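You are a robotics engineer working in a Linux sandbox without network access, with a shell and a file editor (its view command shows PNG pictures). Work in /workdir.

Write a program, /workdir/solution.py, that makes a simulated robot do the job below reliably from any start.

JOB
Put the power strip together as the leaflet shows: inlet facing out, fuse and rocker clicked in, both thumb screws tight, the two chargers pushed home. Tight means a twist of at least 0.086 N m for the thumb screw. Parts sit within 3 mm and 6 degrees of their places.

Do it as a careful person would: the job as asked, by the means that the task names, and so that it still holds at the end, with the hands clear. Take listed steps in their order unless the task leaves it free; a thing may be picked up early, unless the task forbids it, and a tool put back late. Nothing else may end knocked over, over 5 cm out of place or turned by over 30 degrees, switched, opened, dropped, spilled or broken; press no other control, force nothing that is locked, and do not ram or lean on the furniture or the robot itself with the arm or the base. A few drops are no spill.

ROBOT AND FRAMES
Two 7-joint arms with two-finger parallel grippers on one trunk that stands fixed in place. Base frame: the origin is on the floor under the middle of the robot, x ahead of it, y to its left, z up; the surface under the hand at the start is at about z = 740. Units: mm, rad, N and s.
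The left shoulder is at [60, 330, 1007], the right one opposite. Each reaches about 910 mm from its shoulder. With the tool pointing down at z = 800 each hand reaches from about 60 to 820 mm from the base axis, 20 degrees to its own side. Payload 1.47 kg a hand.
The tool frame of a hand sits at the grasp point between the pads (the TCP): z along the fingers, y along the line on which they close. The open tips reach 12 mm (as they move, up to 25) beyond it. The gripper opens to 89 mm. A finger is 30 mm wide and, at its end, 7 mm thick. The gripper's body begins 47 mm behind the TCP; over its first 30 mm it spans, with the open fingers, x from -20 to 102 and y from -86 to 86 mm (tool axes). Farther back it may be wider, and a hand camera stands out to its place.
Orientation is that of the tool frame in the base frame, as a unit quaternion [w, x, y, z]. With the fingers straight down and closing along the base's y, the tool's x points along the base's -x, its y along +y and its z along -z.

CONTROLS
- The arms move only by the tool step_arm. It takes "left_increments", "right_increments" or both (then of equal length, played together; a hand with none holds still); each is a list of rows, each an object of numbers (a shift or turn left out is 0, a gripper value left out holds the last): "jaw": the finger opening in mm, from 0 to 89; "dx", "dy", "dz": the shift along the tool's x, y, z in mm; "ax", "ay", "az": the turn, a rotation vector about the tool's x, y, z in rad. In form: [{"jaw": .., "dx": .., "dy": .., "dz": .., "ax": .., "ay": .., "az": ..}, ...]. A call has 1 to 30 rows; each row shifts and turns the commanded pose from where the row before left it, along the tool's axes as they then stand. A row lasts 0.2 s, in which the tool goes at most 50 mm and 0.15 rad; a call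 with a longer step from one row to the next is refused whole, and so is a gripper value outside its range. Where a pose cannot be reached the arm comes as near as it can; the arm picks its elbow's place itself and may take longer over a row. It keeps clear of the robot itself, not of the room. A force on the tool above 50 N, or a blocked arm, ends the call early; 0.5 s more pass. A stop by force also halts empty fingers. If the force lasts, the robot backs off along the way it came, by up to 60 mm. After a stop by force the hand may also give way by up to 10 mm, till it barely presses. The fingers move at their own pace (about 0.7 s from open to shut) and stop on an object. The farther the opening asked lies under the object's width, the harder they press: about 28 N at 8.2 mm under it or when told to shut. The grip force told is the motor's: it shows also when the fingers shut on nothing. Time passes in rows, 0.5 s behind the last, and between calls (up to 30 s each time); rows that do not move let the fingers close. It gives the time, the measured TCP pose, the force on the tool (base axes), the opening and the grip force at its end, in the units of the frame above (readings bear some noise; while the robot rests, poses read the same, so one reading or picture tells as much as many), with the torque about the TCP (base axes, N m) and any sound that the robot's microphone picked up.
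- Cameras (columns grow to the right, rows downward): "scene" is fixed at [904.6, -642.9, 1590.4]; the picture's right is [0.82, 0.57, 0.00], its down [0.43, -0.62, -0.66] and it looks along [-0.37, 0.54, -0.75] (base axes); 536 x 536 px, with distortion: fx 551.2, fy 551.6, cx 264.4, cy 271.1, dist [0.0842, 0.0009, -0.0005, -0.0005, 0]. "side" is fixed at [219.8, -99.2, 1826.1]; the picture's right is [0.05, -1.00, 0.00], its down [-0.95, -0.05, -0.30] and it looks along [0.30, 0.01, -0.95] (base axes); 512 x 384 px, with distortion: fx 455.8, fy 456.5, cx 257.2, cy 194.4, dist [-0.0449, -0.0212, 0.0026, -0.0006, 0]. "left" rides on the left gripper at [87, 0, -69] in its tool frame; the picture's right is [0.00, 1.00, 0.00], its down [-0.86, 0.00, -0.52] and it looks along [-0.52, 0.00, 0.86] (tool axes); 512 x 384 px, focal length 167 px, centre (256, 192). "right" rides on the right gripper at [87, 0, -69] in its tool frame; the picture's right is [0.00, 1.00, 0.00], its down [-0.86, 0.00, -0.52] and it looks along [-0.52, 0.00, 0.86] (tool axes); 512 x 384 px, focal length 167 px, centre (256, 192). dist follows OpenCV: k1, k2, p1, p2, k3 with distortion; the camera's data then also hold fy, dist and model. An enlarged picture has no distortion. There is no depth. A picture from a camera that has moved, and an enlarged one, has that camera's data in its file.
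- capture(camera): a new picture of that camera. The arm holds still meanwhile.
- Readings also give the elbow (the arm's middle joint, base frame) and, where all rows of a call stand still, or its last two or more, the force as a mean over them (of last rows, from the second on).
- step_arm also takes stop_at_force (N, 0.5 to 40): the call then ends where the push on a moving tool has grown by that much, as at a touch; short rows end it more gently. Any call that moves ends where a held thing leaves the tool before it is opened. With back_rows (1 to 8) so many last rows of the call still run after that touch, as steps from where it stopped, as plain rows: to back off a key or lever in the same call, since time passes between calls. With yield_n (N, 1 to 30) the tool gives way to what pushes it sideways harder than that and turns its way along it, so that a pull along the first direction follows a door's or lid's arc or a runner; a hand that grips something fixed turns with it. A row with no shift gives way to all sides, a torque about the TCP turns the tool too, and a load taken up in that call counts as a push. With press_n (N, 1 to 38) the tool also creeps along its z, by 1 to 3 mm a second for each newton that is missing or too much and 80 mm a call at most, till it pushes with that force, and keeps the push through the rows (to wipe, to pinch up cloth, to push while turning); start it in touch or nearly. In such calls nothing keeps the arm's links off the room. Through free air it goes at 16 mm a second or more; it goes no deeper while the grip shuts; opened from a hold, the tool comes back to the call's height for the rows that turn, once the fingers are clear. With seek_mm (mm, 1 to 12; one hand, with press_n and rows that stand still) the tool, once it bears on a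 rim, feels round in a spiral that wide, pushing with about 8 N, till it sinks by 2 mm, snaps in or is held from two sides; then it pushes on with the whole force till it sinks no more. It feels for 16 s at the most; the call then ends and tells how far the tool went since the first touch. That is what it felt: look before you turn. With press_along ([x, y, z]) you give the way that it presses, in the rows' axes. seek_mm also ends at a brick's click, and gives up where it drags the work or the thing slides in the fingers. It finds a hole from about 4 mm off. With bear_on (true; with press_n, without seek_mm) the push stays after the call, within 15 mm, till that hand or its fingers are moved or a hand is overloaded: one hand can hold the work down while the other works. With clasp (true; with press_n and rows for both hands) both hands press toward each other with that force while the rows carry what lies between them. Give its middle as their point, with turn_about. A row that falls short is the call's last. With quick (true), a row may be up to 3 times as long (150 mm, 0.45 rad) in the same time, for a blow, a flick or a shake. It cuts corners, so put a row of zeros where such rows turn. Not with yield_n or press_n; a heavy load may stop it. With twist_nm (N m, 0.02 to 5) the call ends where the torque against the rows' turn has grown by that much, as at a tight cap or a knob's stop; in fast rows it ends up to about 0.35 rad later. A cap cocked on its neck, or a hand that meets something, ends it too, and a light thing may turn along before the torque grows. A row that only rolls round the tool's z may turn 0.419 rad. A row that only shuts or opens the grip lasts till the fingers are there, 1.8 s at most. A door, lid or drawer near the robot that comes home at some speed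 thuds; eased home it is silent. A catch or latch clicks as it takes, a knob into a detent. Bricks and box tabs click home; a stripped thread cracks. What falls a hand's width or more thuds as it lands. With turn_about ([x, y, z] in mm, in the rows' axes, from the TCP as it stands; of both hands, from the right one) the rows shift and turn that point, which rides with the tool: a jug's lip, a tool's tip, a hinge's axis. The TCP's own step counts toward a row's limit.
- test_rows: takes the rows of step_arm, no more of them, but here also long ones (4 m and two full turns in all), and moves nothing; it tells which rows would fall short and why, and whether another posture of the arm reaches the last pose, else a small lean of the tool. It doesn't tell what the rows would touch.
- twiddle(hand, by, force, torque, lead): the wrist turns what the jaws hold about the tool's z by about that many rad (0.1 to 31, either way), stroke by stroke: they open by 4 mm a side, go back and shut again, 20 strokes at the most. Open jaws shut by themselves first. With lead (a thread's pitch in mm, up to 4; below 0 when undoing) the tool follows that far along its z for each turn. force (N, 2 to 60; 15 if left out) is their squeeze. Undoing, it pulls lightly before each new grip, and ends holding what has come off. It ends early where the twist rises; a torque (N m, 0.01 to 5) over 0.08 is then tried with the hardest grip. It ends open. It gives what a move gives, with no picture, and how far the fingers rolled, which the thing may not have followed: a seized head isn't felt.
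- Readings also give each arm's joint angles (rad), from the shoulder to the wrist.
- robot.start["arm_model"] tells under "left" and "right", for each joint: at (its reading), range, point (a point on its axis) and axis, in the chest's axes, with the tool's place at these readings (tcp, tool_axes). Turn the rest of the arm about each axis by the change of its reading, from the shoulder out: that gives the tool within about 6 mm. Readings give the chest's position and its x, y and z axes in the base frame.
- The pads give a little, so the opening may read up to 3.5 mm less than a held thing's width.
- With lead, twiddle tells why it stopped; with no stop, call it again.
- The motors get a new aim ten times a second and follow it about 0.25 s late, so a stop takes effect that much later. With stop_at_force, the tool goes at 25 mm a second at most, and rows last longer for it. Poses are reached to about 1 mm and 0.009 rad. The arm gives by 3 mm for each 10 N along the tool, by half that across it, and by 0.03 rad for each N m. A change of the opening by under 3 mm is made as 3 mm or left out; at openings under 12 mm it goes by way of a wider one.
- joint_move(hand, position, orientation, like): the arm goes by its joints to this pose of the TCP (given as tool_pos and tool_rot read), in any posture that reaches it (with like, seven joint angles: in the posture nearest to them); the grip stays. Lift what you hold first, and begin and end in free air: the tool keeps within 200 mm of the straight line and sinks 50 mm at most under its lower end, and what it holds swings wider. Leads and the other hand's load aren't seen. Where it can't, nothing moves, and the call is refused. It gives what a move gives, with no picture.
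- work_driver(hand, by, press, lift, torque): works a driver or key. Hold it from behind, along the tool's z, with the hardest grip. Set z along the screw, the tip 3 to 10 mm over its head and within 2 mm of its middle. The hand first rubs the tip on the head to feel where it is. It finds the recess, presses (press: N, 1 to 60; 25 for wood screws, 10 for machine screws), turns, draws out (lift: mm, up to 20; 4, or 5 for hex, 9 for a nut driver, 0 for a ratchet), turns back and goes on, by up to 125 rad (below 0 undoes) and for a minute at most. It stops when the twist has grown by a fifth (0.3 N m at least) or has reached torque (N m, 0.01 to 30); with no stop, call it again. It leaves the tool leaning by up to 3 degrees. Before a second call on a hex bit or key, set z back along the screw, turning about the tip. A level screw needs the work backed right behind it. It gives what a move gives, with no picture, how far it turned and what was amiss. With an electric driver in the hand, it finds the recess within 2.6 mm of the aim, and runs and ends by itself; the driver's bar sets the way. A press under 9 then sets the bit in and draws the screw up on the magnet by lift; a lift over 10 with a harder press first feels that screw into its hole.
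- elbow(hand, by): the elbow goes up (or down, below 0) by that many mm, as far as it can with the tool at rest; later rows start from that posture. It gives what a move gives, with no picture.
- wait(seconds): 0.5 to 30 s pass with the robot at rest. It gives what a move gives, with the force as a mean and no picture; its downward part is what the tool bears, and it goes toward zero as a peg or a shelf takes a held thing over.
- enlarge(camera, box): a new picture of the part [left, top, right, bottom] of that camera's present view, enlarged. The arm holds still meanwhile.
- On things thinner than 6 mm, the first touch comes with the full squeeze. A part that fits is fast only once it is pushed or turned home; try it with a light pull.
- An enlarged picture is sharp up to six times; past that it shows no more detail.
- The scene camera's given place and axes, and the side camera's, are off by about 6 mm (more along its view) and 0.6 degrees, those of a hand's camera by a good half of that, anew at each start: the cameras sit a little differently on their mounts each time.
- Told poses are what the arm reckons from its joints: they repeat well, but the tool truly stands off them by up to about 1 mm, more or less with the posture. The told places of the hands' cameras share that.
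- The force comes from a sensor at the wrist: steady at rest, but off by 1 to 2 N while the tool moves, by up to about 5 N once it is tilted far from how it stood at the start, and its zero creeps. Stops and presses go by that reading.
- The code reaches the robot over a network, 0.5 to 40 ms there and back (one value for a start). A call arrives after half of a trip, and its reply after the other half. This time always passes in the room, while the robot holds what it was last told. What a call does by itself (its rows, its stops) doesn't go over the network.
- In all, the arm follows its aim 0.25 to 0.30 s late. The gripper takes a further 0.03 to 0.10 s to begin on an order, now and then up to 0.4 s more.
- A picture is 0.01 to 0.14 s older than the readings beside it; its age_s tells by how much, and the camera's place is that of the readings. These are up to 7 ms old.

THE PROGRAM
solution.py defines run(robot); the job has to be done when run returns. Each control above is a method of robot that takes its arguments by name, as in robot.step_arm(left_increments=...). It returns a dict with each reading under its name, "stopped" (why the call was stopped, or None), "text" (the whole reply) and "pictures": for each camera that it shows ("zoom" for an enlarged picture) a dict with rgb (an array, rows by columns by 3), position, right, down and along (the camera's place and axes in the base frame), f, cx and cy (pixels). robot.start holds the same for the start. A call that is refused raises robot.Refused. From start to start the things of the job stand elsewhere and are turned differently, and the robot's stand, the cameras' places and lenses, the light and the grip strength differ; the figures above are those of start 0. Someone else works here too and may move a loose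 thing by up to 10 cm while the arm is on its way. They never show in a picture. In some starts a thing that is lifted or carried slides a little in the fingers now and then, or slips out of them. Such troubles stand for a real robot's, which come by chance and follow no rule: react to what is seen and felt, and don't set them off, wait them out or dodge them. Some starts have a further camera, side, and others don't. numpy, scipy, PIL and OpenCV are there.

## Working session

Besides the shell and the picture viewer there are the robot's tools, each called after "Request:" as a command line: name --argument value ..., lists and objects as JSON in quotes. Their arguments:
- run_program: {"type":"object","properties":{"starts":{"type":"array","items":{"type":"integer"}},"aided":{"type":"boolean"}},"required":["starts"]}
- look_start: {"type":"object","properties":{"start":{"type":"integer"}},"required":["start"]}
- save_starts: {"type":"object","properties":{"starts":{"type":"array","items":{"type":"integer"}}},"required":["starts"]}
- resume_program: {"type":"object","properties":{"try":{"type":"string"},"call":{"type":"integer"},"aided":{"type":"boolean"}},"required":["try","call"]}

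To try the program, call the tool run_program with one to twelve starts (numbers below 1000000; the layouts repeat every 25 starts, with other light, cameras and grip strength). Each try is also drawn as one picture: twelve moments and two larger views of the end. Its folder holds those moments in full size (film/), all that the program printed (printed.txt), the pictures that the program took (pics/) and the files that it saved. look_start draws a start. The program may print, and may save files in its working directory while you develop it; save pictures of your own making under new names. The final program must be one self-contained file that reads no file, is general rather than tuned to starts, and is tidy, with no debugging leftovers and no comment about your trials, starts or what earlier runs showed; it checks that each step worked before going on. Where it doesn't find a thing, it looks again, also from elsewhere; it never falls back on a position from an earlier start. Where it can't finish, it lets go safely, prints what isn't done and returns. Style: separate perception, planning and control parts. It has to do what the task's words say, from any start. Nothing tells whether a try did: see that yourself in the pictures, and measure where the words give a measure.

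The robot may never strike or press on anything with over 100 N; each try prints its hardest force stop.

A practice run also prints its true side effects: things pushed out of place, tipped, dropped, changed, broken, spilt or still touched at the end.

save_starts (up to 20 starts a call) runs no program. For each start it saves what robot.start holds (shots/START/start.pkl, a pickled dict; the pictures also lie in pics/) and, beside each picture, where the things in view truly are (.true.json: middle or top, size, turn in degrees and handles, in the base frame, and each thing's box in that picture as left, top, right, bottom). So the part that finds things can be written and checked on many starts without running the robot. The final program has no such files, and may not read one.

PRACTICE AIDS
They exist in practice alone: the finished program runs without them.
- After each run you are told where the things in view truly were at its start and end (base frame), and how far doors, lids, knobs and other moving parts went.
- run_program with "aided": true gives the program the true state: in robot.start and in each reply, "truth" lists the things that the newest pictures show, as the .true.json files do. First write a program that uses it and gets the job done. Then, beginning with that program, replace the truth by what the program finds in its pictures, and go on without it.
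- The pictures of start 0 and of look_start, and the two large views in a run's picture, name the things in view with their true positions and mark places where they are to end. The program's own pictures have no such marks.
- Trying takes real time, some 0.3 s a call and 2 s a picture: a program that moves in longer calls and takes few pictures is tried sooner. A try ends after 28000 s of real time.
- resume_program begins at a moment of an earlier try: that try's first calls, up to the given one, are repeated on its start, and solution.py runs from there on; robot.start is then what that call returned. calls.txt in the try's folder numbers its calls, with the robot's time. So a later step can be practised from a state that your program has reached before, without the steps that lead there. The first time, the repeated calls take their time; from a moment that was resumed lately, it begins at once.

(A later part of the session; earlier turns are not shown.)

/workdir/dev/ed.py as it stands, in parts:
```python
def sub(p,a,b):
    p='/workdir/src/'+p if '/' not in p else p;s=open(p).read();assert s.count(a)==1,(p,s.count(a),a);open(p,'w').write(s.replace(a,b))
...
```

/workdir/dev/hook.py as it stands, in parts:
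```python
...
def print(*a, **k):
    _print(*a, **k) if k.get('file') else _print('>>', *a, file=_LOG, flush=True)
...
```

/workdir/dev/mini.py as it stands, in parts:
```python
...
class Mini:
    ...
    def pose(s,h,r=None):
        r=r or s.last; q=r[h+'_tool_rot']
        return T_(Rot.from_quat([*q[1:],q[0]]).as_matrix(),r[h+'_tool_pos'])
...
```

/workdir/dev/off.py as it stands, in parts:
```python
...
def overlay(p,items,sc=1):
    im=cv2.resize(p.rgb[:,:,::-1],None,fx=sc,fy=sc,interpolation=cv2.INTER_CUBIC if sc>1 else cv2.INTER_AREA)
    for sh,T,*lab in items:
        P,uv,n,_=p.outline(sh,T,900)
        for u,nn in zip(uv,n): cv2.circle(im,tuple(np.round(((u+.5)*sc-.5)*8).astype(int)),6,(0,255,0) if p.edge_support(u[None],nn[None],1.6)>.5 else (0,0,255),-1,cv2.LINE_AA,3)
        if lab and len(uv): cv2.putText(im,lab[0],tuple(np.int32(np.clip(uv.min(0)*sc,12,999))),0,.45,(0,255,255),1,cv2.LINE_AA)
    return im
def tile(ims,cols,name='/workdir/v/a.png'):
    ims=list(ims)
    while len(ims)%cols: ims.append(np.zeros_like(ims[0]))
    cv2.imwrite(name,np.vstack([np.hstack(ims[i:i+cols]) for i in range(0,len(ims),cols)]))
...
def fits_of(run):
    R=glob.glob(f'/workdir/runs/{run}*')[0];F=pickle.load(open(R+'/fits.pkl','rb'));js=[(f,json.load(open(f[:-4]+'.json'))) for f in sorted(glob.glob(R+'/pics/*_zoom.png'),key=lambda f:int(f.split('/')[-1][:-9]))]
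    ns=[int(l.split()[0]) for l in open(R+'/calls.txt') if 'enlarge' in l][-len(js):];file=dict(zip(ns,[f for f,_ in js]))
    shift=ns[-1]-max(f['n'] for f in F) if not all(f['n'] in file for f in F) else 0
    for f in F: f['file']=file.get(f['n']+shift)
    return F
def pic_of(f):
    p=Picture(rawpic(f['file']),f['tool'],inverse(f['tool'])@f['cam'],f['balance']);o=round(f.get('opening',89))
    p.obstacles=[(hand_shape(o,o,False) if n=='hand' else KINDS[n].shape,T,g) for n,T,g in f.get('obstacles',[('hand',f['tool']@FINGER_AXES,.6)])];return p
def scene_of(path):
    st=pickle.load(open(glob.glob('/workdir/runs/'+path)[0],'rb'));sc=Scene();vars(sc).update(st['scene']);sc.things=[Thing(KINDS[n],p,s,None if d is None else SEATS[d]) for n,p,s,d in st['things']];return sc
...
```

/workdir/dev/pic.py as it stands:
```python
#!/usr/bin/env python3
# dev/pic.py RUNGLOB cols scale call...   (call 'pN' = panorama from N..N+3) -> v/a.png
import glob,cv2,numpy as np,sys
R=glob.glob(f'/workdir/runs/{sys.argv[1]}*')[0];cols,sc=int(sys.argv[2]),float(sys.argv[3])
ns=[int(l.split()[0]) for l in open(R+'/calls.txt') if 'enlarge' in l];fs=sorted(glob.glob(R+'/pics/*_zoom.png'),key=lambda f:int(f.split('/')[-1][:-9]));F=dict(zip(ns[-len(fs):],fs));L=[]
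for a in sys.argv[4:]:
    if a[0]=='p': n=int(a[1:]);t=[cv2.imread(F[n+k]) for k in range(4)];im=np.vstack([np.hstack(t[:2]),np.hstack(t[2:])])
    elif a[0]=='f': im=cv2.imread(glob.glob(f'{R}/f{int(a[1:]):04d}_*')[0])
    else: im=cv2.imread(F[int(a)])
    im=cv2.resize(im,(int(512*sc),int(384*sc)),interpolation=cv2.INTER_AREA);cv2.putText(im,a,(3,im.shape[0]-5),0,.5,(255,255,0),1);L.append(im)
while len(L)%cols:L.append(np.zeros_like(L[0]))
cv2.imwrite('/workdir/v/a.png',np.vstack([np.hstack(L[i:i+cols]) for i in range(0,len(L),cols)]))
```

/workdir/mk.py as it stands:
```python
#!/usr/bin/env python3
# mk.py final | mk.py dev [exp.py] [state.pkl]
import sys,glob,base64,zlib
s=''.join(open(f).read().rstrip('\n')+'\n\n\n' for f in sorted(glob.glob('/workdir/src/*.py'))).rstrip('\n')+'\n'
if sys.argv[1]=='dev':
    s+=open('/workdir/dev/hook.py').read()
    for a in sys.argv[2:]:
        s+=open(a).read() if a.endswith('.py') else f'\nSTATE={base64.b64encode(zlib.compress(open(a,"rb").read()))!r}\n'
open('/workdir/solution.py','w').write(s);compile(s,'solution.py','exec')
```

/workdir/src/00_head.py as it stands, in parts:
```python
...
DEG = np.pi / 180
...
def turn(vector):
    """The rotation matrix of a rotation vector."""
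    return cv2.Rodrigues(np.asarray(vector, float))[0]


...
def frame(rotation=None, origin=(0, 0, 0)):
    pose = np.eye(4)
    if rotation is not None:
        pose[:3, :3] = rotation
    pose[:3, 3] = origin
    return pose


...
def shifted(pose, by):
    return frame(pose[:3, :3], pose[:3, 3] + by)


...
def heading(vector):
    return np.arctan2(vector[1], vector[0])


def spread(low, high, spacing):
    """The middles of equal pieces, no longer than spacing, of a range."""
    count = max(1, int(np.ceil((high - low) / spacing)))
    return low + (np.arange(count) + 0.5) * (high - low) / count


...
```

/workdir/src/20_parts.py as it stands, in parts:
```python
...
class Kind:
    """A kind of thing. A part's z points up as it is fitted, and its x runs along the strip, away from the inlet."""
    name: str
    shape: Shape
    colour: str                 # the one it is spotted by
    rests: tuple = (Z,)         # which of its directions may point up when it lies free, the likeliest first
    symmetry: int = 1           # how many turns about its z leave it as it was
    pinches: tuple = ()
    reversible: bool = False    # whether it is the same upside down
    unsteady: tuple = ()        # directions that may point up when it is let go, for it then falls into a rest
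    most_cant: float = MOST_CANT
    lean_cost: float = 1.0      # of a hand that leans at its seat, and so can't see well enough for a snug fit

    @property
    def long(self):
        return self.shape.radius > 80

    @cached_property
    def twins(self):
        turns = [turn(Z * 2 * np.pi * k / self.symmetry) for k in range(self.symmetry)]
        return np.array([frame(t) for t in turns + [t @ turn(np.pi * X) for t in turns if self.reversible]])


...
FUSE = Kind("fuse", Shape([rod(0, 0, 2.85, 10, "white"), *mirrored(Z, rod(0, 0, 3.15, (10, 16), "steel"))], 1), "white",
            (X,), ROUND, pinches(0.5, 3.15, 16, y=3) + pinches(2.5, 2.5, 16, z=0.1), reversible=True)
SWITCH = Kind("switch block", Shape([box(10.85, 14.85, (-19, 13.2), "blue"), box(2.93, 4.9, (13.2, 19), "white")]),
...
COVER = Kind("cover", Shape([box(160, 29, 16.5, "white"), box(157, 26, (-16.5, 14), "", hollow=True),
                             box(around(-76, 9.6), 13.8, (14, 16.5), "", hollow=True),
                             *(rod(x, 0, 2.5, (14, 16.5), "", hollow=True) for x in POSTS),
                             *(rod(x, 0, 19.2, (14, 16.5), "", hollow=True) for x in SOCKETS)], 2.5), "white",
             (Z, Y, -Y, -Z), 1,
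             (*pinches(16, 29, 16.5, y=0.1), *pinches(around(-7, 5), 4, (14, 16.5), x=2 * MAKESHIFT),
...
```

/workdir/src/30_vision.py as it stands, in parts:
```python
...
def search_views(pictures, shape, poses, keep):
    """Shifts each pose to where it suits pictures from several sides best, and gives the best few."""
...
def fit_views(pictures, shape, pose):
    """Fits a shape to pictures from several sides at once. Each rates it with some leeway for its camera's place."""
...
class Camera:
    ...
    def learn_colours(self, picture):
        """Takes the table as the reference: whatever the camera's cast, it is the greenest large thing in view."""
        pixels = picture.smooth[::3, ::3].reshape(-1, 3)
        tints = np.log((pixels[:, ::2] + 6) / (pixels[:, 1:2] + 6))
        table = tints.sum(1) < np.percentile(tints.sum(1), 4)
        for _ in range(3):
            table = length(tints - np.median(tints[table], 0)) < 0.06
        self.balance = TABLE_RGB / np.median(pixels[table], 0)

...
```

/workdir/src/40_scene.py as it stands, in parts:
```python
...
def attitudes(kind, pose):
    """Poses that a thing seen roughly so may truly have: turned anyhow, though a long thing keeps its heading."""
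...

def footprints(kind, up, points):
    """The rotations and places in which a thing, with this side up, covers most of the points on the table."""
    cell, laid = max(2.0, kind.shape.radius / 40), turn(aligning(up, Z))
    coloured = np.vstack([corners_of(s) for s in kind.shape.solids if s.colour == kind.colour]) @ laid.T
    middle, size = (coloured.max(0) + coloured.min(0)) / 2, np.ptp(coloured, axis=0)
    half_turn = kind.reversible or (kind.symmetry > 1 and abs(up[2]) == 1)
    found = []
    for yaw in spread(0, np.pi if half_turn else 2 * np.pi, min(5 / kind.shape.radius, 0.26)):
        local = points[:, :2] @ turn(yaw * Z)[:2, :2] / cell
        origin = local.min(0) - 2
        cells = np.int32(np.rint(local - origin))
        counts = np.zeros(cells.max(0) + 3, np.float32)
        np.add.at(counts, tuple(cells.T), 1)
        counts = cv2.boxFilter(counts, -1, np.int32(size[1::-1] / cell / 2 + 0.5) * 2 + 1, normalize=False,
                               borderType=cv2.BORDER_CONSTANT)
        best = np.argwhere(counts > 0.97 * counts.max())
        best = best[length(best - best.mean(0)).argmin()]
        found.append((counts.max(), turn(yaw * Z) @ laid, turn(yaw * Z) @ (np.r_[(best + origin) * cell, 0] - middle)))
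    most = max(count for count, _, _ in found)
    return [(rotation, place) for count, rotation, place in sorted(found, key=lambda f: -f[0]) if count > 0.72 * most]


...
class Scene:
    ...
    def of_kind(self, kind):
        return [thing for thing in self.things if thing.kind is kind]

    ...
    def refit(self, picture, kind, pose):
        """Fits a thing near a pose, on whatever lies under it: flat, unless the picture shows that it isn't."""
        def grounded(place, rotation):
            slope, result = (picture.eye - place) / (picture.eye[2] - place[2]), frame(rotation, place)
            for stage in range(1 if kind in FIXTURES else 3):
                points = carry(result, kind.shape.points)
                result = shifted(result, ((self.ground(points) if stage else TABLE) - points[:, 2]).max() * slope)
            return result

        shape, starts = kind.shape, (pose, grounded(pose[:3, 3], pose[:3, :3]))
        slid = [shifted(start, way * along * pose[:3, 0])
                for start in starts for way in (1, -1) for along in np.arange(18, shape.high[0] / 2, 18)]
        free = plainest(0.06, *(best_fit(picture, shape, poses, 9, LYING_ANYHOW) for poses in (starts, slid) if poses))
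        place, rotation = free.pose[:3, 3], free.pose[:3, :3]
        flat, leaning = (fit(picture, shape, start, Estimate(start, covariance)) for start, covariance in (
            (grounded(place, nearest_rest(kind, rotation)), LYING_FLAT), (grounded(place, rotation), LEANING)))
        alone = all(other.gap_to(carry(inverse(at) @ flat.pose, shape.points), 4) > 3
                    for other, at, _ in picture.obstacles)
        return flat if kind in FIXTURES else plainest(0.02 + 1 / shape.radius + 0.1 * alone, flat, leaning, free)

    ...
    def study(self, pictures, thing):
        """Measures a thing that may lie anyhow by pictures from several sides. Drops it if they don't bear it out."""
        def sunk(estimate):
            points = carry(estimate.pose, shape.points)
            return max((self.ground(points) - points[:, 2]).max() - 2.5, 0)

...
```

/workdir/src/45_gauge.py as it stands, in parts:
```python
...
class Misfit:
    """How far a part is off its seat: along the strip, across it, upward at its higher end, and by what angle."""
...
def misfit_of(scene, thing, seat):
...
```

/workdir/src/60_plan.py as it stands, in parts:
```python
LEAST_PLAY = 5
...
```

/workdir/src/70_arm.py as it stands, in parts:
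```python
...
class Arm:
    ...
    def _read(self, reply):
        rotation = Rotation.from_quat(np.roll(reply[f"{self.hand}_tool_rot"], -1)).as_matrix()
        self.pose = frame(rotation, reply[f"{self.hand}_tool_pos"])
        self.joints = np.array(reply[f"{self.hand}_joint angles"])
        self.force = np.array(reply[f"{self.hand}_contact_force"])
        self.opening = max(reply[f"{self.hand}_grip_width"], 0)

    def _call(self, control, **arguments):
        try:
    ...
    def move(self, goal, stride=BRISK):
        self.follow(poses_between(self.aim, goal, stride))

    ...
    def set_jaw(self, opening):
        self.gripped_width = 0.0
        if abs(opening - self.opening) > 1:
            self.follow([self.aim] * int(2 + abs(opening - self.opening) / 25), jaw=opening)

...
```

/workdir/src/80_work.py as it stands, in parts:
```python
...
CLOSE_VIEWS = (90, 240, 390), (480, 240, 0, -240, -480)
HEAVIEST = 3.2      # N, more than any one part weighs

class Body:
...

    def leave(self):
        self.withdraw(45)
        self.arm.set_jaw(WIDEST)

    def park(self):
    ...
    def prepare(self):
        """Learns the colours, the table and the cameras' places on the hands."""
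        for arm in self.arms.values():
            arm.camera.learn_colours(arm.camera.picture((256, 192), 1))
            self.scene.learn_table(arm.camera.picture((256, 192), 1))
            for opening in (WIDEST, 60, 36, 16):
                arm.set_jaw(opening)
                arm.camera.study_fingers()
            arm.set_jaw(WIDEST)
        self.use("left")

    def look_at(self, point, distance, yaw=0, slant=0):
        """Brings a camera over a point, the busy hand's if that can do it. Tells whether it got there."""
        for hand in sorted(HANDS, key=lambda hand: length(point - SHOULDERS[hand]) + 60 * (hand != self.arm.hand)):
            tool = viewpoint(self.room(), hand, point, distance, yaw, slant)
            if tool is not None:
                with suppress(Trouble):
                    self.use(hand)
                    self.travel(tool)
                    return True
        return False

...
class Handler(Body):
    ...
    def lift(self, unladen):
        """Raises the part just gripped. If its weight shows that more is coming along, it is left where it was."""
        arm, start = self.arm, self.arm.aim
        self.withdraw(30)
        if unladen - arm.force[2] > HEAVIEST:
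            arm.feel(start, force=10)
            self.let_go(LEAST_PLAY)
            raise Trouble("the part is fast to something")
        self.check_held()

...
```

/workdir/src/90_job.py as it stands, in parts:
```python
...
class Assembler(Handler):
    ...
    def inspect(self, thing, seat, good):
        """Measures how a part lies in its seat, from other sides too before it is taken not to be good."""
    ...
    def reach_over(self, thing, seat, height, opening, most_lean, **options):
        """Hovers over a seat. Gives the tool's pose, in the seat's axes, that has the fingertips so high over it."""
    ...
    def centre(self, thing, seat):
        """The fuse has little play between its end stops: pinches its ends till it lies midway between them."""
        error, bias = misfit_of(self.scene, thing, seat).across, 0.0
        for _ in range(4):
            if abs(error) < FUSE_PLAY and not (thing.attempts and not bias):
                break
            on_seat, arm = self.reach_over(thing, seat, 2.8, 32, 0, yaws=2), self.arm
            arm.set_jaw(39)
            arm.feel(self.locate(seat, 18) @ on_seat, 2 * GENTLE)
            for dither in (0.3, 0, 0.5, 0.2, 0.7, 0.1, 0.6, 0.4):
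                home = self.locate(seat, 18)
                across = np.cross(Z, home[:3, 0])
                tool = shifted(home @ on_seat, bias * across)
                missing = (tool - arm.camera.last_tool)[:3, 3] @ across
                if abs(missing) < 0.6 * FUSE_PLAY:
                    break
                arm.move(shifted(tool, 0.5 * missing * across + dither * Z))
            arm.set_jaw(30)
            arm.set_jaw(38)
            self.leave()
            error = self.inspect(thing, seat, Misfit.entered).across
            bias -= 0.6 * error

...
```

View /workdir/v/a.png

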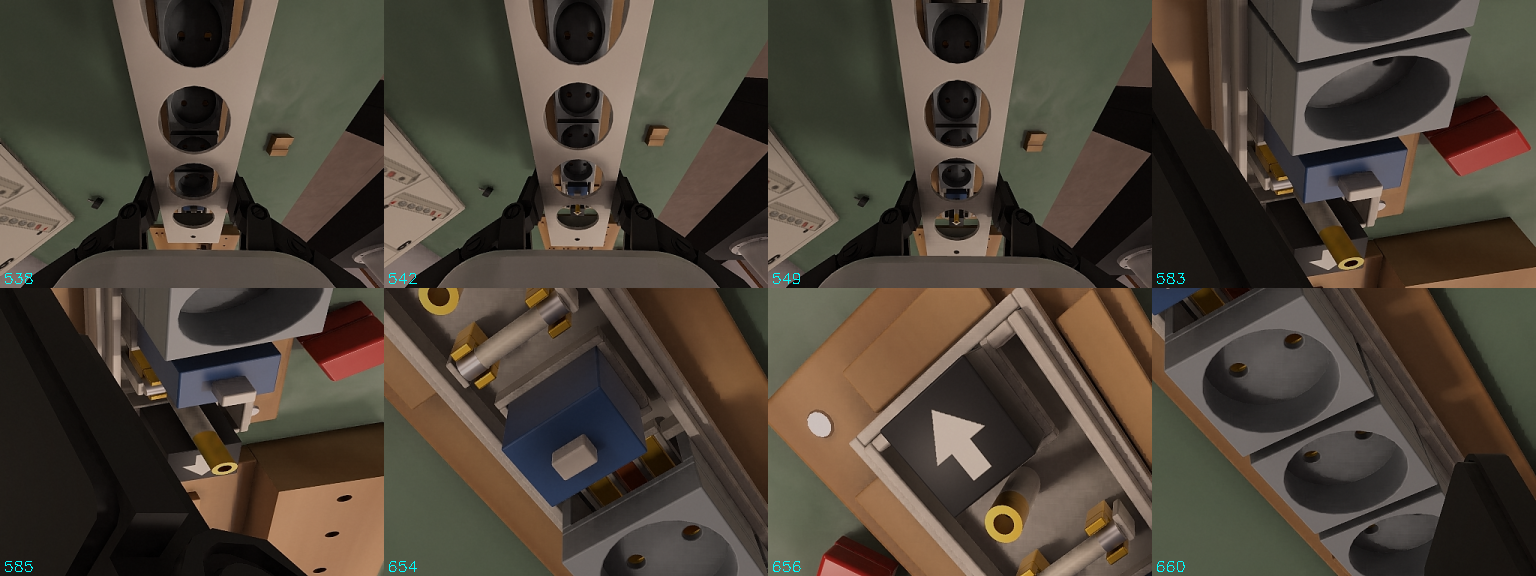

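```bash
cd /workdir && ls runs/050_start2116 | grep -i "f05[0-9][0-9]\|f06[0-9][0-9]" | tr '\n' ' '; python3 dev/pic.py '050*2116' 3 1 f525 f527 f538 f682 f480 538
```

```text
f0500_study.jpg f0502_study.jpg f0504_study.jpg f0507_tight.jpg f0513_held.jpg f0516_held.jpg f0525_follow.jpg f0527_follow.jpg f0533_held.jpg f0536_held.jpg f0538_held.jpg f0542_held.jpg f0545_held.jpg f0549_held.jpg f0552_held.jpg f0555_held.jpg f0570_rescan.jpg f0577_study.jpg f0579_study.jpg f0581_study.jpg f0582_locate.jpg f0583_inspect.jpg f0584_locate.jpg f0585_inspect.jpg f0586_locate.jpg f0587_inspect.jpg f0588_locate.jpg f0589_inspect.jpg f0590_locate.jpg f0591_inspect.jpg f0592_locate.jpg f0593_inspect.jpg f0595_tight.jpg f0601_held.jpg f0604_held.jpg f0606_held.jpg f0609_held.jpg f0612_held.jpg f0616_held.jpg f0619_held.jpg f0623_held.jpg f0638_rescan.jpg f0645_study.jpg f0647_study.jpg f0649_study.jpg f0650_locate.jpg f0651_inspect.jpg f0653_locate.jpg f0654_inspect.jpg f0655_locate.jpg f0656_inspect.jpg f0657_locate.jpg f0658_inspect.jpg f0659_locate.jpg f0660_inspect.jpg f0661_locate.jpg f0662_inspect.jpg f0663_locate.jpg f0664_inspect.jpg f0666_locate.jpg f0667_inspect.jpg f0669_tight.jpg f0675_held.jpg f0680_held.jpg f0682_held.jpg f0691_inspect.jpg f0695_follow.jpg 
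```

View /workdir/v/a.png

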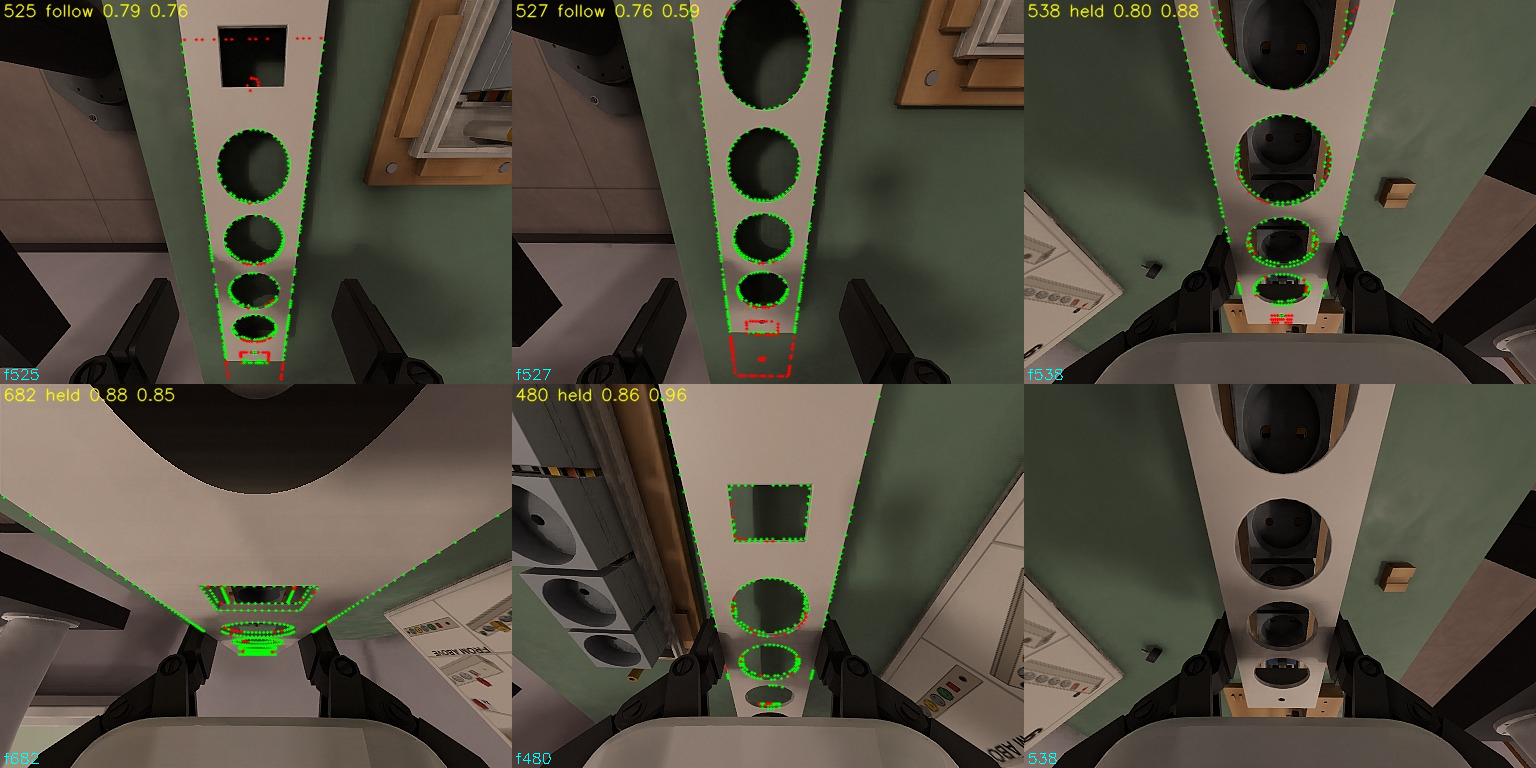

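```bash
cd /workdir && cp -r src old/src_050 && grep -n "def study" -A24 src/40_scene.py; cat dev/ed.py; cat dev/off.py; cat dev/hook.py | head -150
```

```text
267:    def study(self, pictures, thing):
268-        """Measures a thing that may lie anyhow by pictures from several sides. Drops it if they don't bear it out."""
269-        def sunk(estimate):
270-            points = carry(estimate.pose, shape.points)
271-            return max((self.ground(points) - points[:, 2]).max() - 2.5, 0)
272-
273-        kind, shape = thing.kind, thing.kind.shape
274-        starts = [thing.pose, *search_views(pictures, shape, attitudes(kind, thing.pose), 30)]
275-        best = max((fit_views(pictures, shape, start) for start in starts), key=lambda e: e.score - 0.04 * sunk(e))
276-        thing.pose, thing.score, thing.studied = best.pose, best.score, True
277-        flat = resting(kind, nearest_rest(kind, best.pose[:3, :3]), thing.position, self.ground(thing.points).max())
278-        if length(carry(flat, shape.points) - thing.points).max() < 3.5:
279-            thing.pose = flat
280-        if not best.plausible or (kind is COVER and sunk(best) > 8):
281-            self.things.remove(thing)
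282-
283-    def forget(self, thing):
284-        self.things.remove(thing)
285-        self.last_places[thing.kind] = thing.position
286-        self.lately_lost.append(thing.kind)
287-
288-    def scan(self, camera):
289-        """Looks over the camera's view for what is missing or in doubt, and measures anew what lies loose there."""
290-        picture, known = camera.panorama(), [thing for thing in self.things if thing.loose]
291-        self.learn_table(picture)
def sub(p,a,b):
    p='/workdir/src/'+p if '/' not in p else p;s=open(p).read();assert s.count(a)==1,(p,s.count(a),a);open(p,'w').write(s.replace(a,b))
def between(p,a,b,new):
    p='/workdir/src/'+p if '/' not in p else p;s=open(p).read();i=s.index(a);j=s.index(b,i+1) if b else len(s);open(p,'w').write(s[:i]+new+s[j:])
# offline helpers: loads src/*, fake robot over the survey mosaics
import glob,pickle,time,sys,os
for _f in sorted(glob.glob('/workdir/src/*.py')): exec(compile(open(_f).read(),_f,'exec'))
exec(open('/workdir/dev/data.py').read())
from types import SimpleNamespace as NS
np.set_printoptions(precision=2,suppress=True,linewidth=200);cv2.setNumThreads(1)
def mosaic(fs):
    r=[rawpic(f) for f in fs];d=dict(r[0]);im=np.zeros((1518,2024,3),'u1')
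    for t in r:
        x,y=round(d['cx']-t['cx']),round(d['cy']-t['cy']);im[y:y+384,x:x+512]=t['rgb']
    d['rgb']=im;return d
def tool_of(raw): return frame(Rotation.from_matrix(np.array([raw["right"], raw["down"], raw["along"]]).T).as_matrix(),raw['position'])@inverse(CAMERA_IN_TOOL)
class Fake:
    def __init__(s,start):
        s.z=zooms(f'006_start{start}');s.cams={h:Camera(s,NS(hand=h,opening=88.8,pose=None)) for h in HANDS};s.n=0
    def calibrate(s):
        out=[]
        for h,i,w in(('right',68,33),('left',103,102)):
            c=s.cams[h];raw=rawpic(s.z[w]);c.arm.pose=tool_of(raw);c.learn_colours(c.picture_from(raw))
            raw=rawpic(s.z[i]);c.arm.pose=tool_of(raw);out.append(c.learn_place(c.picture_from(raw)))
        return out
    def at(s,k):
        i=17*k+(k>3);s.m=mosaic(s.z[i:i+16]);c=s.cams['right' if k<4 else 'left'];c.arm.pose=tool_of(s.m);return c
    def enlarge(s,camera,box):
        s.n+=1;m=s.m;z=512/(box[2]-box[0]);d=dict(m,f=m['f']*z/6,cx=(256-box[0])*z,cy=(192-box[1])*z);k=6/z
        im=cv2.GaussianBlur(m['rgb'],(0,0),.35*k) if k>1.5 else m['rgb']
        d['rgb']=cv2.warpAffine(im,np.array([[k,0,m['cx']-.5-k*(d['cx']-.5)],[0,k,m['cy']-.5-k*(d['cy']-.5)]]),(512,384),flags=cv2.INTER_LINEAR|cv2.WARP_INVERSE_MAP,borderValue=(128,64,128))
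        return {'pictures':{'zoom':d}}
def overlay(p,items,sc=1):
    im=cv2.resize(p.rgb[:,:,::-1],None,fx=sc,fy=sc,interpolation=cv2.INTER_CUBIC if sc>1 else cv2.INTER_AREA)
    for sh,T,*lab in items:
        P,uv,n,_=p.outline(sh,T,900)
        for u,nn in zip(uv,n): cv2.circle(im,tuple(np.round(((u+.5)*sc-.5)*8).astype(int)),6,(0,255,0) if p.edge_support(u[None],nn[None],1.6)>.5 else (0,0,255),-1,cv2.LINE_AA,3)
        if lab and len(uv): cv2.putText(im,lab[0],tuple(np.int32(np.clip(uv.min(0)*sc,12,999))),0,.45,(0,255,255),1,cv2.LINE_AA)
    return im
def tile(ims,cols,name='/workdir/v/a.png'):
    ims=list(ims)
    while len(ims)%cols: ims.append(np.zeros_like(ims[0]))
    cv2.imwrite(name,np.vstack([np.hstack(ims[i:i+cols]) for i in range(0,len(ims),cols)]))
KIND_OF={'copper earth bar':BAR,'brass contact rail':RAIL,'mains inlet':INLET,'switch block':SWITCH,'socket cup':CUP,'strip cover':COVER,'cartridge fuse':FUSE,'red rocker':ROCKER,'thumb screw':SCREW,'green charger':GREEN_CHARGER,'yellow charger':YELLOW_CHARGER}
KINDS={k.name:k for k in [*COUNTS,LEAFLET]}
def fits_of(run):
    R=glob.glob(f'/workdir/runs/{run}*')[0];F=pickle.load(open(R+'/fits.pkl','rb'));js=[(f,json.load(open(f[:-4]+'.json'))) for f in sorted(glob.glob(R+'/pics/*_zoom.png'),key=lambda f:int(f.split('/')[-1][:-9]))]
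    ns=[int(l.split()[0]) for l in open(R+'/calls.txt') if 'enlarge' in l][-len(js):];file=dict(zip(ns,[f for f,_ in js]))
    shift=ns[-1]-max(f['n'] for f in F) if not all(f['n'] in file for f in F) else 0
    for f in F: f['file']=file.get(f['n']+shift)
    return F
def pic_of(f):
    p=Picture(rawpic(f['file']),f['tool'],inverse(f['tool'])@f['cam'],f['balance']);o=round(f.get('opening',89))
    p.obstacles=[(hand_shape(o,o,False) if n=='hand' else KINDS[n].shape,T,g) for n,T,g in f.get('obstacles',[('hand',f['tool']@FINGER_AXES,.6)])];return p
def scene_of(path):
    st=pickle.load(open(glob.glob('/workdir/runs/'+path)[0],'rb'));sc=Scene();vars(sc).update(st['scene']);sc.things=[Thing(KINDS[n],p,s,None if d is None else SEATS[d]) for n,p,s,d in st['things']];return sc
def plan_view(sc,name='/workdir/v/a.png',extra=()):
    im=np.full((760,1300,3),60,'u1');px=lambda P:np.int32(np.c_[620-P[:,1],960-P[:,0]])
    col=dict(wood=(90,150,190),white=(230,230,230),copper=(40,90,220),yellow=(0,210,230),blue=(255,90,0),black=(0,0,0),grey=(150,140,140),red=(0,0,255),green=(0,200,0))
    for t in sorted(sc.things,key=lambda t:t.loose):
        for u in px(t.points): cv2.circle(im,tuple(map(int,u)),1,col[t.kind.colour],-1)
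    for P in extra:
        for u in px(P): cv2.circle(im,tuple(map(int,u)),1,(255,0,255),-1)
    a,b=px(np.array([sc.table_low,sc.table_high]));cv2.rectangle(im,tuple(map(int,a)),tuple(map(int,b)),(0,255,0),1)
    if name: cv2.imwrite(name,im)
    return im

# ---------------------------------------------------------------- dev hooks (never in the final file)
import pickle, time, base64, zlib, traceback, sys
np.set_printoptions(precision=2, suppress=True, linewidth=200)
_LOG = open('log.txt', 'w'); _N = dict(call=0, pic=0, fit=0); _FITS = []
def log(*a): print(*a, file=_LOG, flush=True)
_print = print
def print(*a, **k):
    _print(*a, **k) if k.get('file') else _print('>>', *a, file=_LOG, flush=True)
_TR = {}
def _truth(r):
    T = r.get('truth') or []
    for t in (T.get('things', []) if isinstance(T, dict) else T):
        try:
            v = np.array([*(t.get('centre') or t.get('top')), t.get('yaw') or 0, t.get('tilt') or 0], float); old = _TR.setdefault(t['name'], [])
            if all(np.abs(v - o)[:3].max() > 0.9 or np.abs(v - o)[3:].max() > 4 for o in old):
                old.append(v)
                if 0 in _N or 'FIRST' in globals(): log('  TRUE', t['name'], v)
        except Exception as e:
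            if 'err' not in _TR: _TR['err'] = 1; log('truth?', e, t)
class Spy:
    def __init__(s, r): s.r = r; s.start = r.start; s.Refused = r.Refused; s.last = r.start
    def __getattr__(s, name):
        f = getattr(s.r, name)
        def g(**k):
            try: r = f(**k)
            except s.Refused as e: log('  REFUSED', name, e); raise
            _N['call'] += 1
            if name == 'enlarge':
                _N['pic'] += 1; r['pictures']['zoom']['n'] = _N['call']; _truth(r); return r
            h = k.get('hand') or ('left' if 'left_increments' in k else 'right'); s.last = r
            rows = k.get(h + '_increments', []); opt = {a: (np.round(b, 2).tolist()) for a, b in k.items() if 'increments' not in a and a not in ('hand', 'position', 'orientation', 'like')}
            extra = [l for l in r['text'].split('\n') if l and not l.startswith(('left_', 'right_', 'time_s', 'chest')) and 'joints allow' not in l and 'stops so far' not in l]
            extra = [l.split('; the commanded')[0].replace('the force on the tool changed by as much as was asked', 'force') for l in extra]
            log(f"  #{_N['call']} t{r['time_s']:.1f} {name[:4]} {h[0]} n{len(rows)} j{rows[0].get('jaw','') if rows else ''}", opt or '', np.array(r[h + '_tool_pos']), 'F', np.array(r[h + '_contact_force']), 'w', r[h + '_grip_width'], r[h + '_finger_force'],
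                ('dq %.2f' % np.abs(np.array(k['like']) - r[h + '_joint angles']).max()) if 'like' in k else '', *extra)
            return r
        return g
_pf = Camera.picture_from
def _picture_from(s, raw):
    p = _pf(s, raw); p.n = raw.get('n'); p.hand = s.arm.hand; return p
Camera.picture_from = _picture_from
KINDS = {k.name: k for k in [*COUNTS, LEAFLET]}; _SH = {id(k.shape): k.name for k in KINDS.values()}
def _overlay(p, shape, T, lab):
    im = p.rgb[:, :, ::-1].copy(); P, uv, n, _ = p.outline(shape, T, 900)
    for u, nn in zip(uv, n): cv2.circle(im, tuple(np.round(u * 8).astype(int)), 7, (0, 255, 0) if p.edge_support(u[None], nn[None], 1.6) > .5 else (0, 0, 255), -1, cv2.LINE_AA, 3)
    cv2.putText(im, lab, (3, 16), 0, .55, (0, 255, 255), 1, cv2.LINE_AA); return im
def _note(who, p, shape, start, e, more=''):
    d = offset(e.pose, start); name = _SH.get(id(shape), '?')
    if 'held' in who: d = np.kron(np.eye(2), p.tool[:3, :3]).T @ d
    log(f'  fit#{p.n} {who} {name} e{e.edges:.2f} c{e.colour:.2f} seen{e.seen:.2f} d', d[:3], d[3:] / DEG, 'at', e.pose[:3, 3], more)
    cv2.imwrite(f'f{p.n:04d}_{who}.jpg', _overlay(p, shape, e.pose, f'{p.n} {who} {e.edges:.2f} {e.colour:.2f}'), [1, 92])
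    _FITS.append(dict(n=p.n, who=who, kind=name, start=start, pose=e.pose, tool=p.tool, cam=p.pose, balance=p.balance, hand=p.hand, edges=e.edges, colour=e.colour, opening=_W.arm.opening,
                      obstacles=[(_SH.get(id(a), 'hand'), b, c) for a, b, c in p.obstacles]))
_bf = best_fit; _pl = plainest
def best_fit(p, shape, poses, *a, **k):
    e = _bf(p, shape, poses, *a, **k); who = sys._getframe(1).f_code.co_name; e.src = (p, shape, poses[0])
    if who == 'follow': _note('tight', p, shape, poses[0], e)
    return e
def plainest(m, *es):
    e = _pl(m, *es); who = sys._getframe(1).f_code.co_name
    if who != 'refit': _note(who.replace('fit_held', 'held').replace('fit_in_seat', 'inspect').replace('locate_seat', 'locate'), *next(a.src for a in es if hasattr(a, 'src')), e, '/'.join(f'{a.edges:.2f}' for a in es))
    return e
_rf = Scene.refit
def _refit(s, p, kind, pose):
    e = _rf(s, p, kind, pose); who = sys._getframe(2).f_code.co_name
    if who != '_id2': _note('rescan' if who == 'scan' else 'follow', p, kind.shape, pose, e)
    return e
Scene.refit = _refit
_pt = plan_transfer
def plan_transfer(room, thing, *a, **k):
    t = time.time(); p = _pt(room, thing, *a, **k); ln = lambda T: round(np.arccos(np.clip(-T[2, 2], -1, 1)) / DEG)
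    log(f' plan {thing.kind.name}', thing.position, f'{time.time()-t:.1f}s', p and (p.hand, 'w', float(p.grip.width), 'lean', ln(p.source.part @ p.grip.tool), ln(p.target.part @ p.grip.tool), 'cost', round(float(p.cost), 2), p.final, inverse(p.grip.tool)[:3, 3]))
    if not p: save_state(_W, f'plan{_N["call"]}')
    return p
def save_state(w, tag):
    st = dict(things=[(t.kind.name, t.pose, t.score, t.seat and SEATS.index(t.seat)) for t in w.scene.things], scene={k: v for k, v in vars(w.scene).items() if k not in ('things', 'last_places', 'lately_lost')}, tag=tag, hand=w.arm.hand, call=_N['call'],
              arms={h: (a.aim, {k: v for k, v in vars(a.camera).items() if k not in ('robot', 'arm')}) for h, a in w.arms.items()})
    pickle.dump(st, open(f'state_{tag}.pkl', 'wb')); log(f'== state {tag} call {_N["call"]} cpu {time.process_time():.0f}')
def load_state(w, blob):
    st = pickle.loads(zlib.decompress(base64.b64decode(blob))); vars(w.scene).update(st['scene']); w.arm = w.arms[st['hand']]; _N['call'] = st['call']
    w.scene.things = [Thing(KINDS[n], p, s, None if d is None else SEATS[d]) for n, p, s, d in st['things']]
    global FIRST; FIRST = st.get('tag')
    for h, (aim, cam) in st['arms'].items(): w.arms[h].aim = aim; vars(w.arms[h].camera).update(cam)
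_wi = Assembler.__init__
def _init(s, r):
    global _W
    _W = s; _wi(s, r)
Assembler.__init__ = _init
_do = Assembler.fill
def _do2(s, seat):
    i = [a is seat for a in SEATS].index(True); k = _N[i] = _N.get(i, -1) + 1; save_state(s, f'{i}' + 'abcdefghijklmnopqrstuvwxyz'[k % 26] * (k > 0)); log('STEP', i, seat.kind.name)
    if i == 0 and not k:
        for h, a in s.arms.items(): log('mount', h, offset(a.camera.in_tool, CAMERA_IN_TOOL) / [1, 1, 1, DEG, DEG, DEG], np.sqrt(np.diag(a.camera.doubt)) / [1, 1, 1, DEG, DEG, DEG])
        log('table', s.scene.table_low, s.scene.table_high, [(t.kind.name[:6], *t.position.round().astype(int).tolist(), round(float(t.score), 2)) for t in s.scene.things])
    return _do(s, seat)
Assembler.fill = _do2
_ho = Handler.height_over
def _ho2(s, part):
    h = _ho(s, part)
    if sys._getframe(1).f_code.co_name == 'insert' and _N.get('h') != h: log('  high', round(h, 2))
    _N['h'] = h; return h
Handler.height_over = _ho2
_is = inspect_seat
def inspect_seat(*a):
    m = _is(*a); log('  misfit', m and np.array([m.along, m.across, m.high, m.angle / DEG])); return m
_id = Scene.identify
def _id2(s, cam, pic, kind, blob):
    e = _id(s, cam, pic, kind, blob); log(f'  ident#{_N["call"]} {kind.name} e{e.edges:.2f} c{e.colour:.2f} seen{e.seen:.2f} s{e.score:.2f}', e.pose[:3, 3].round(), e.pose[2, :3]); return e
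Scene.identify = _id2
_st = Scene.study
def _st2(s, P, t):
    p0, t0 = t.pose, time.process_time(); _st(s, P, t)
    for p in P: _note('study', p, t.kind.shape, p0, replace(fit(p, t.kind.shape, t.pose, Estimate(t.pose, covariance_of(.1, .1))), pose=t.pose))
    log(f'  STUDIED {t.kind.name} s{t.score:.2f} kept {t in s.things}', t.position, round(heading(t.pose[:3, 0]) / DEG), round(np.arccos(np.clip(t.pose[2, 2], -1, 1)) / DEG), f'{time.process_time() - t0:.0f}s')
Scene.study = _st2
_fg = Scene.forget
def _fg2(s, t): log('  FORGET', t.kind.name, t.position.round(), sys._getframe(2).f_code.co_name); _fg(s, t)
Scene.forget = _fg2
_pr = Arm.press
def _pr2(s, *a):
    _pr(s, *a); log('  pressed', round(s.force[2]), 'high', round((s.pose - sys._getframe(1).f_locals['tool'])[2, 3], 1))
Arm.press = _pr2
_tv = Body.travel
def _tv2(s, tool, like=None):
    q0 = s.arm.joints
    try: return _tv(s, tool, like)
    except Trouble as e:
        if 'free way' in str(e):
            log('  NOWAY', s.arm.hand, tool[:3, 3], tool[:3, 2], 'posture', s.room().posture(s.arm.hand, tool, like)[0], sys._getframe(2).f_code.co_name); save_state(s, f'way{_N["call"]}')
            pickle.dump((s.arm.hand, q0, tool, like, s.load(), s.held and s.held.thing.position), open(f'way{_N["call"]}.pkl', 'wb'))
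        raise
Body.travel = _tv2
_run = run
def main(robot): _run(robot)
def run(robot):
    try: main(Spy(robot))
    except Exception: log(traceback.format_exc()); _print(traceback.format_exc()[-300:])
    pickle.dump(_FITS, open('fits.pkl', 'wb')); save_state(_W, 'end')
```

```bash
cd /workdir && grep -n "^COVER = " -A12 src/20_parts.py; sed -n 68,100p src/20_parts.py | grep -v "^    *(" | head -50; grep -n "finger_force" dev/mock.py | head -3
```

```text
97:COVER = Kind("cover", Shape([box(160, 29, 16.5, "white"), box(157, 26, (-16.5, 14), "", hollow=True),
98-                             box(around(-76, 9.6), 13.8, (14, 16.5), "", hollow=True),
99-                             *(rod(x, 0, 2.5, (14, 16.5), "", hollow=True) for x in POSTS),
100-                             *(rod(x, 0, 19.2, (14, 16.5), "", hollow=True) for x in SOCKETS)], 2.5), "white",
101-             (Z, Y, -Y, -Z), 1,
102-             (*pinches(16, 29, 16.5, y=0.1), *pinches(around(-7, 5), 4, (14, 16.5), x=2 * MAKESHIFT),
103-              *pinches(16, (26, 29), 16.5, y=MAKESHIFT, z=MAKESHIFT),
104-              *pinches(16, (-29, -26), 16.5, y=MAKESHIFT, z=MAKESHIFT)),
105-             unsteady=tuple(unit(side + up * Z) for side in (Y, -Y) for up in (-0.18, 1.2)), most_cant=1)
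106-ROCKER = Kind("rocker", Shape([box(8.84, 12.84, (-8, -1.7), "red"), box(8.62, 12.62, (-1.7, 7.65), "red"),
107-                               box(3.7, 5.7, (-8, -1.7), "", hollow=True)]), "red",
108-              (Z, X, Y, -Z), 2, pinches(9, 13, 8, x=0, y=0.1), lean_cost=20)
109-SCREW = Kind("thumb screw", Shape([rod(0, 0, 8.89, (0.96, 11.04), "black"), rod(0, 0, 7.92, (0, 12), "black"),
                   for x in (-10, 34, 80) for side in (-6.65, 6.65)))], 2.5), "wood")
CRADLE = Kind("cradle", Shape([box(14, 11, (0, 9.7), "wood"), *mirrored(X, box((3.9, 14), 11, (9.7, 12), "wood"))]),
              "wood", symmetry=2)
LEAFLET = Kind("leaflet", Shape([box((0, 20), 220, (0, 330), "white")], 7), "white")
LEAFLET_LEAN = 20 * DEG

BAR = Kind("earth bar",
           Shape([box(93, 3, (-9.5, -6.5), "copper"), box(6.75, 1.3, (-6.5, 9.5), "copper")], 1, most_samples=30),
           "copper", (Z, unit(Y - 0.105 * Z)), 2,
            *pinches(around(25, 14), 3, (-9.5, -6.5), z=MAKESHIFT)), unsteady=(unit(0.58 * Y + Z), unit(0.58 * Y - Z)))
RAIL = Kind("rail", Shape([box(93, 3.45, (-10, -7), "yellow"),
                           *mirrored(X, *(box((x + 2.7 * side, x + 4.25 * side), 3.45, (-7, 10), "yellow")
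                                          for x in (23, 69) for side in (1, -1)))]), "yellow", (Z, Y), 2,
             *pinches(around(69, 4.25), 3.45, (-7, 10), x=MAKESHIFT),
             *pinches(around(46, 14), 3.45, (-10, -7), z=MAKESHIFT)), unsteady=(unit(0.58 * Y - Z),))
FUSE = Kind("fuse", Shape([rod(0, 0, 2.85, 10, "white"), *mirrored(Z, rod(0, 0, 3.15, (10, 16), "steel"))], 1), "white",
SWITCH = Kind("switch block", Shape([box(10.85, 14.85, (-19, 13.2), "blue"), box(2.93, 4.9, (13.2, 19), "white")]),
              "blue", (Z, X, Y), 2, pinches(11, 15, (-19, 13.2), x=0, y=0.1))
INLET = Kind("inlet", Shape([box(11.86, 12.87, 12.5, "black")],
                            printed_outline=[(x, y, 12.52) for x, y in (
             "black", (Z, -Z, X, -X, Y, -Y), 1, pinches(12, 13, 12.5, x=0, y=0.1))
CUP = Kind("socket cup", Shape([box(20.82, 21.82, (2, 18), "grey"), rod(0, 0, 19, (5.8, 18), "", hollow=True),
                                *mirrored(Y, rod(0, 9.5, 2.83, (2, 5.8), "", hollow=True),
                                          box(20.82, (19, 21.82), (-18, 2), "grey"))]), "grey",
COVER = Kind("cover", Shape([box(160, 29, 16.5, "white"), box(157, 26, (-16.5, 14), "", hollow=True),
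                             box(around(-76, 9.6), 13.8, (14, 16.5), "", hollow=True),
                             *(rod(x, 0, 2.5, (14, 16.5), "", hollow=True) for x in POSTS),
                             *(rod(x, 0, 19.2, (14, 16.5), "", hollow=True) for x in SOCKETS)], 2.5), "white",
```

```bash
cd /workdir && cat > /tmp/e1.py <<'EOF'
exec(open('/workdir/dev/ed.py').read())
# weights
sub('20_parts.py','''for a snug fit
''','''for a snug fit
    weight: float = 0.5         # N, at most
''')
sub('20_parts.py','z=0.1), reversible=True)','z=0.1), reversible=True, weight=0)')
sub('20_parts.py','for up in (-0.18, 1.2)), most_cant=1)','for up in (-0.18, 1.2)), most_cant=1, weight=1.6)')
sub('80_work.py','HEAVIEST = 3.2      # N, more than any one part weighs','WEIGHING_ERROR = 0.9')
sub('80_work.py','> HEAVIEST:','> self.held.thing.kind.weight + WEIGHING_ERROR:')
# leave
sub('70_arm.py','''_grip_width"], 0)
''','''_grip_width"], 0)
        self.pinching = self.opening > 1.5 and reply[f"{self.hand}_finger_force"] > 3
''')
sub('80_work.py','''    def leave(self):
''','''    def leave(self):
        if self.arm.pinching:
            self.arm.set_jaw(self.arm.opening + LEAST_PLAY)
''')
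# start pose
sub('80_work.py','''        """Learns the colours, the table and the cameras' places on the hands."""
        for arm in self.arms.values():
''','''        """Brings the hands before the table, and learns its colour, its bounds and the cameras' places on them."""
        for arm in self.arms.values():
            arm.move(shifted(arm.aim, (np.clip(arm.aim[1, 3], -350, 350) - arm.aim[1, 3]) * Y))
''')
# fuse
sub('90_job.py','''        error, bias = misfit_of(self.scene, thing, seat).across, 0.0
''','''        self.reach_over(thing, seat, 2.8, 32, 0, yaws=2)
        error, bias = self.inspect(thing, seat, Misfit.entered).across, 0.0
''')
sub('90_job.py','''            arm.set_jaw(30)
''','''            with suppress(Trouble):
                arm.set_jaw(30)
''')
# slides
sub('40_scene.py','''def footprints(''','''def lookalikes(kind, pose):
    """Poses of a long thing that show much the same edges: slid along itself, and turned end for end."""
    return [pose @ frame(turn(yaw * Z), along * X) for yaw in (0, np.pi)[::kind.symmetry] if kind.long
            for along in spread(-kind.shape.high[0] / 2, kind.shape.high[0] / 2, 18)]


def footprints(''')
sub('40_scene.py','''        slid = [shifted(start, way * along * pose[:3, 0])
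                for start in starts for way in (1, -1) for along in np.arange(18, shape.high[0] / 2, 18)]
''','''        slid = [other for start in starts for other in lookalikes(kind, start)]
''')
sub('40_scene.py','''        kind, shape = thing.kind, thing.kind.shape
        starts = [thing.pose, *search_views(pictures, shape, attitudes(kind, thing.pose), 30)]
        best = max((fit_views(pictures, shape, start) for start in starts), key=lambda e: e.score - 0.04 * sunk(e))
''','''        def best_of(pose, others, keep):
            starts = [pose, *search_views(pictures, shape, others(kind, pose), keep)]
            return max((fit_views(pictures, shape, start) for start in starts), key=lambda e: e.score - 0.04 * sunk(e))

        kind, shape = thing.kind, thing.kind.shape
        best = best_of(thing.pose, attitudes, 30)
        best = best_of(best.pose, lookalikes, 5) if kind.long else best
''')
EOF
python3 /tmp/e1.py; cat > /tmp/t1.py <<'EOF'
exec(open('/workdir/dev/off.py').read())
F=fits_of('050*2116');sc=scene_of('050*2116/state_10b.pkl')
cov=sc.of_kind(COVER)[0]
ims=[]
for f in F:
    if f['kind']=='cover' and f['who'] in('follow','rescan'):
        p=pic_of(f);t=time.time();e=sc.refit(p,COVER,f['start']);print(f['n'],f['who'],'old %.2f new %.2f'%(f['edges'],e.edges),f['pose'][:3,3],e.pose[:3,3],round(heading(f['pose'][:3,0])/DEG),round(heading(e.pose[:3,0])/DEG),'%.1fs'%(time.time()-t))
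S=[f for f in F if f['kind']=='cover' and f['who']=='study']
for i in range(0,len(S),3):
    P=[pic_of(f) for f in S[i:i+3]];cov.pose=S[i]['start'];t=time.time()
    if cov not in sc.things: sc.things.append(cov)
    sc.study(P,cov);print(S[i]['n'],S[i]['pose'][:3,3],round(heading(S[i]['pose'][:3,0])/DEG),'->',cov.position,round(heading(cov.pose[:3,0])/DEG),cov.score,'%.1fs'%(time.time()-t))
    ims+=[overlay(p,[(COVER.shape,cov.pose)],.75) for p in P]
tile(ims,3)
EOF
OMP_NUM_THREADS=1 python3 /tmp/t1.py
```

```text
80 rescan old 0.45 new 0.52 [711.13 -89.71 768.98] [ 712.52 -112.63  769.  ] -87 93 1.0s
474 follow old 0.92 new 0.92 [ 699.26 -105.74  756.63] [ 699.26 -105.74  756.63] -86 -86 1.7s
525 follow old 0.79 new 0.90 [ 460.69 -300.46  756.63] [ 460.38 -222.31  756.8 ] 90 -90 1.6s
527 follow old 0.76 new 0.92 [ 460.81 -300.09  756.71] [ 460.48 -222.14  756.71] 90 -90 0.6s
500 [603.4  -72.18 786.54] 89 -> [603.78 -40.01 786.56] -91 0.8364959671215866 33.3s
577 [ 719.92 -137.52  756.5 ] -90 -> [ 719.77 -215.55  756.5 ] 90 0.8866185122746658 26.8s
645 [ 720.64 -218.61  756.5 ] 90 -> [ 720.64 -218.61  756.5 ] 90 0.8707018048117842 23.7s
```

```bash
cd /workdir && grep -n "grip_width" dev/mock.py | cut -c1-300
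```

```text
10:        for h in HANDS: d.update({h+'_tool_pos':s.T[h][:3,3].tolist(),h+'_tool_rot':np.roll(Rotation.from_matrix(s.T[h][:3,:3]).as_quat(),1).tolist(),h+'_joint angles':s.q[h].tolist(),h+'_contact_force':[0,0,0],h+'_grip_width':s.w[h]})
```

```bash
cd /workdir && sed -i "10s/h+'_grip_width':s.w\[h\]/h+'_grip_width':s.w[h],h+'_finger_force':0/" dev/mock.py && ./mk.py dev && OMP_NUM_THREADS=1 timeout 550 python3 dev/mock.py 101 0.02 1 2>&1 | tail -5; awk 'length>120{print FILENAME": "FNR}' src/*.py
```

```text
numpy/_core/fromnumeric.py:3860: RuntimeWarning: Mean of empty slice.
  return _methods._mean(a, axis=axis, dtype=dtype,
numpy/_core/_methods.py:136: RuntimeWarning: invalid value encountered in divide
  ret = um.true_divide(
101 113s 9 ['art slipped from the fingers', 'et something on its way down', 'made out between the fingers'] ['The power strip is assembled.']
```

```bash
cd /workdir && sed -i 's/table = tints.sum(1) < np.percentile/table = tints.sum(1) <= np.percentile/' src/30_vision.py && ./mk.py dev
```

```text
(no output)
```

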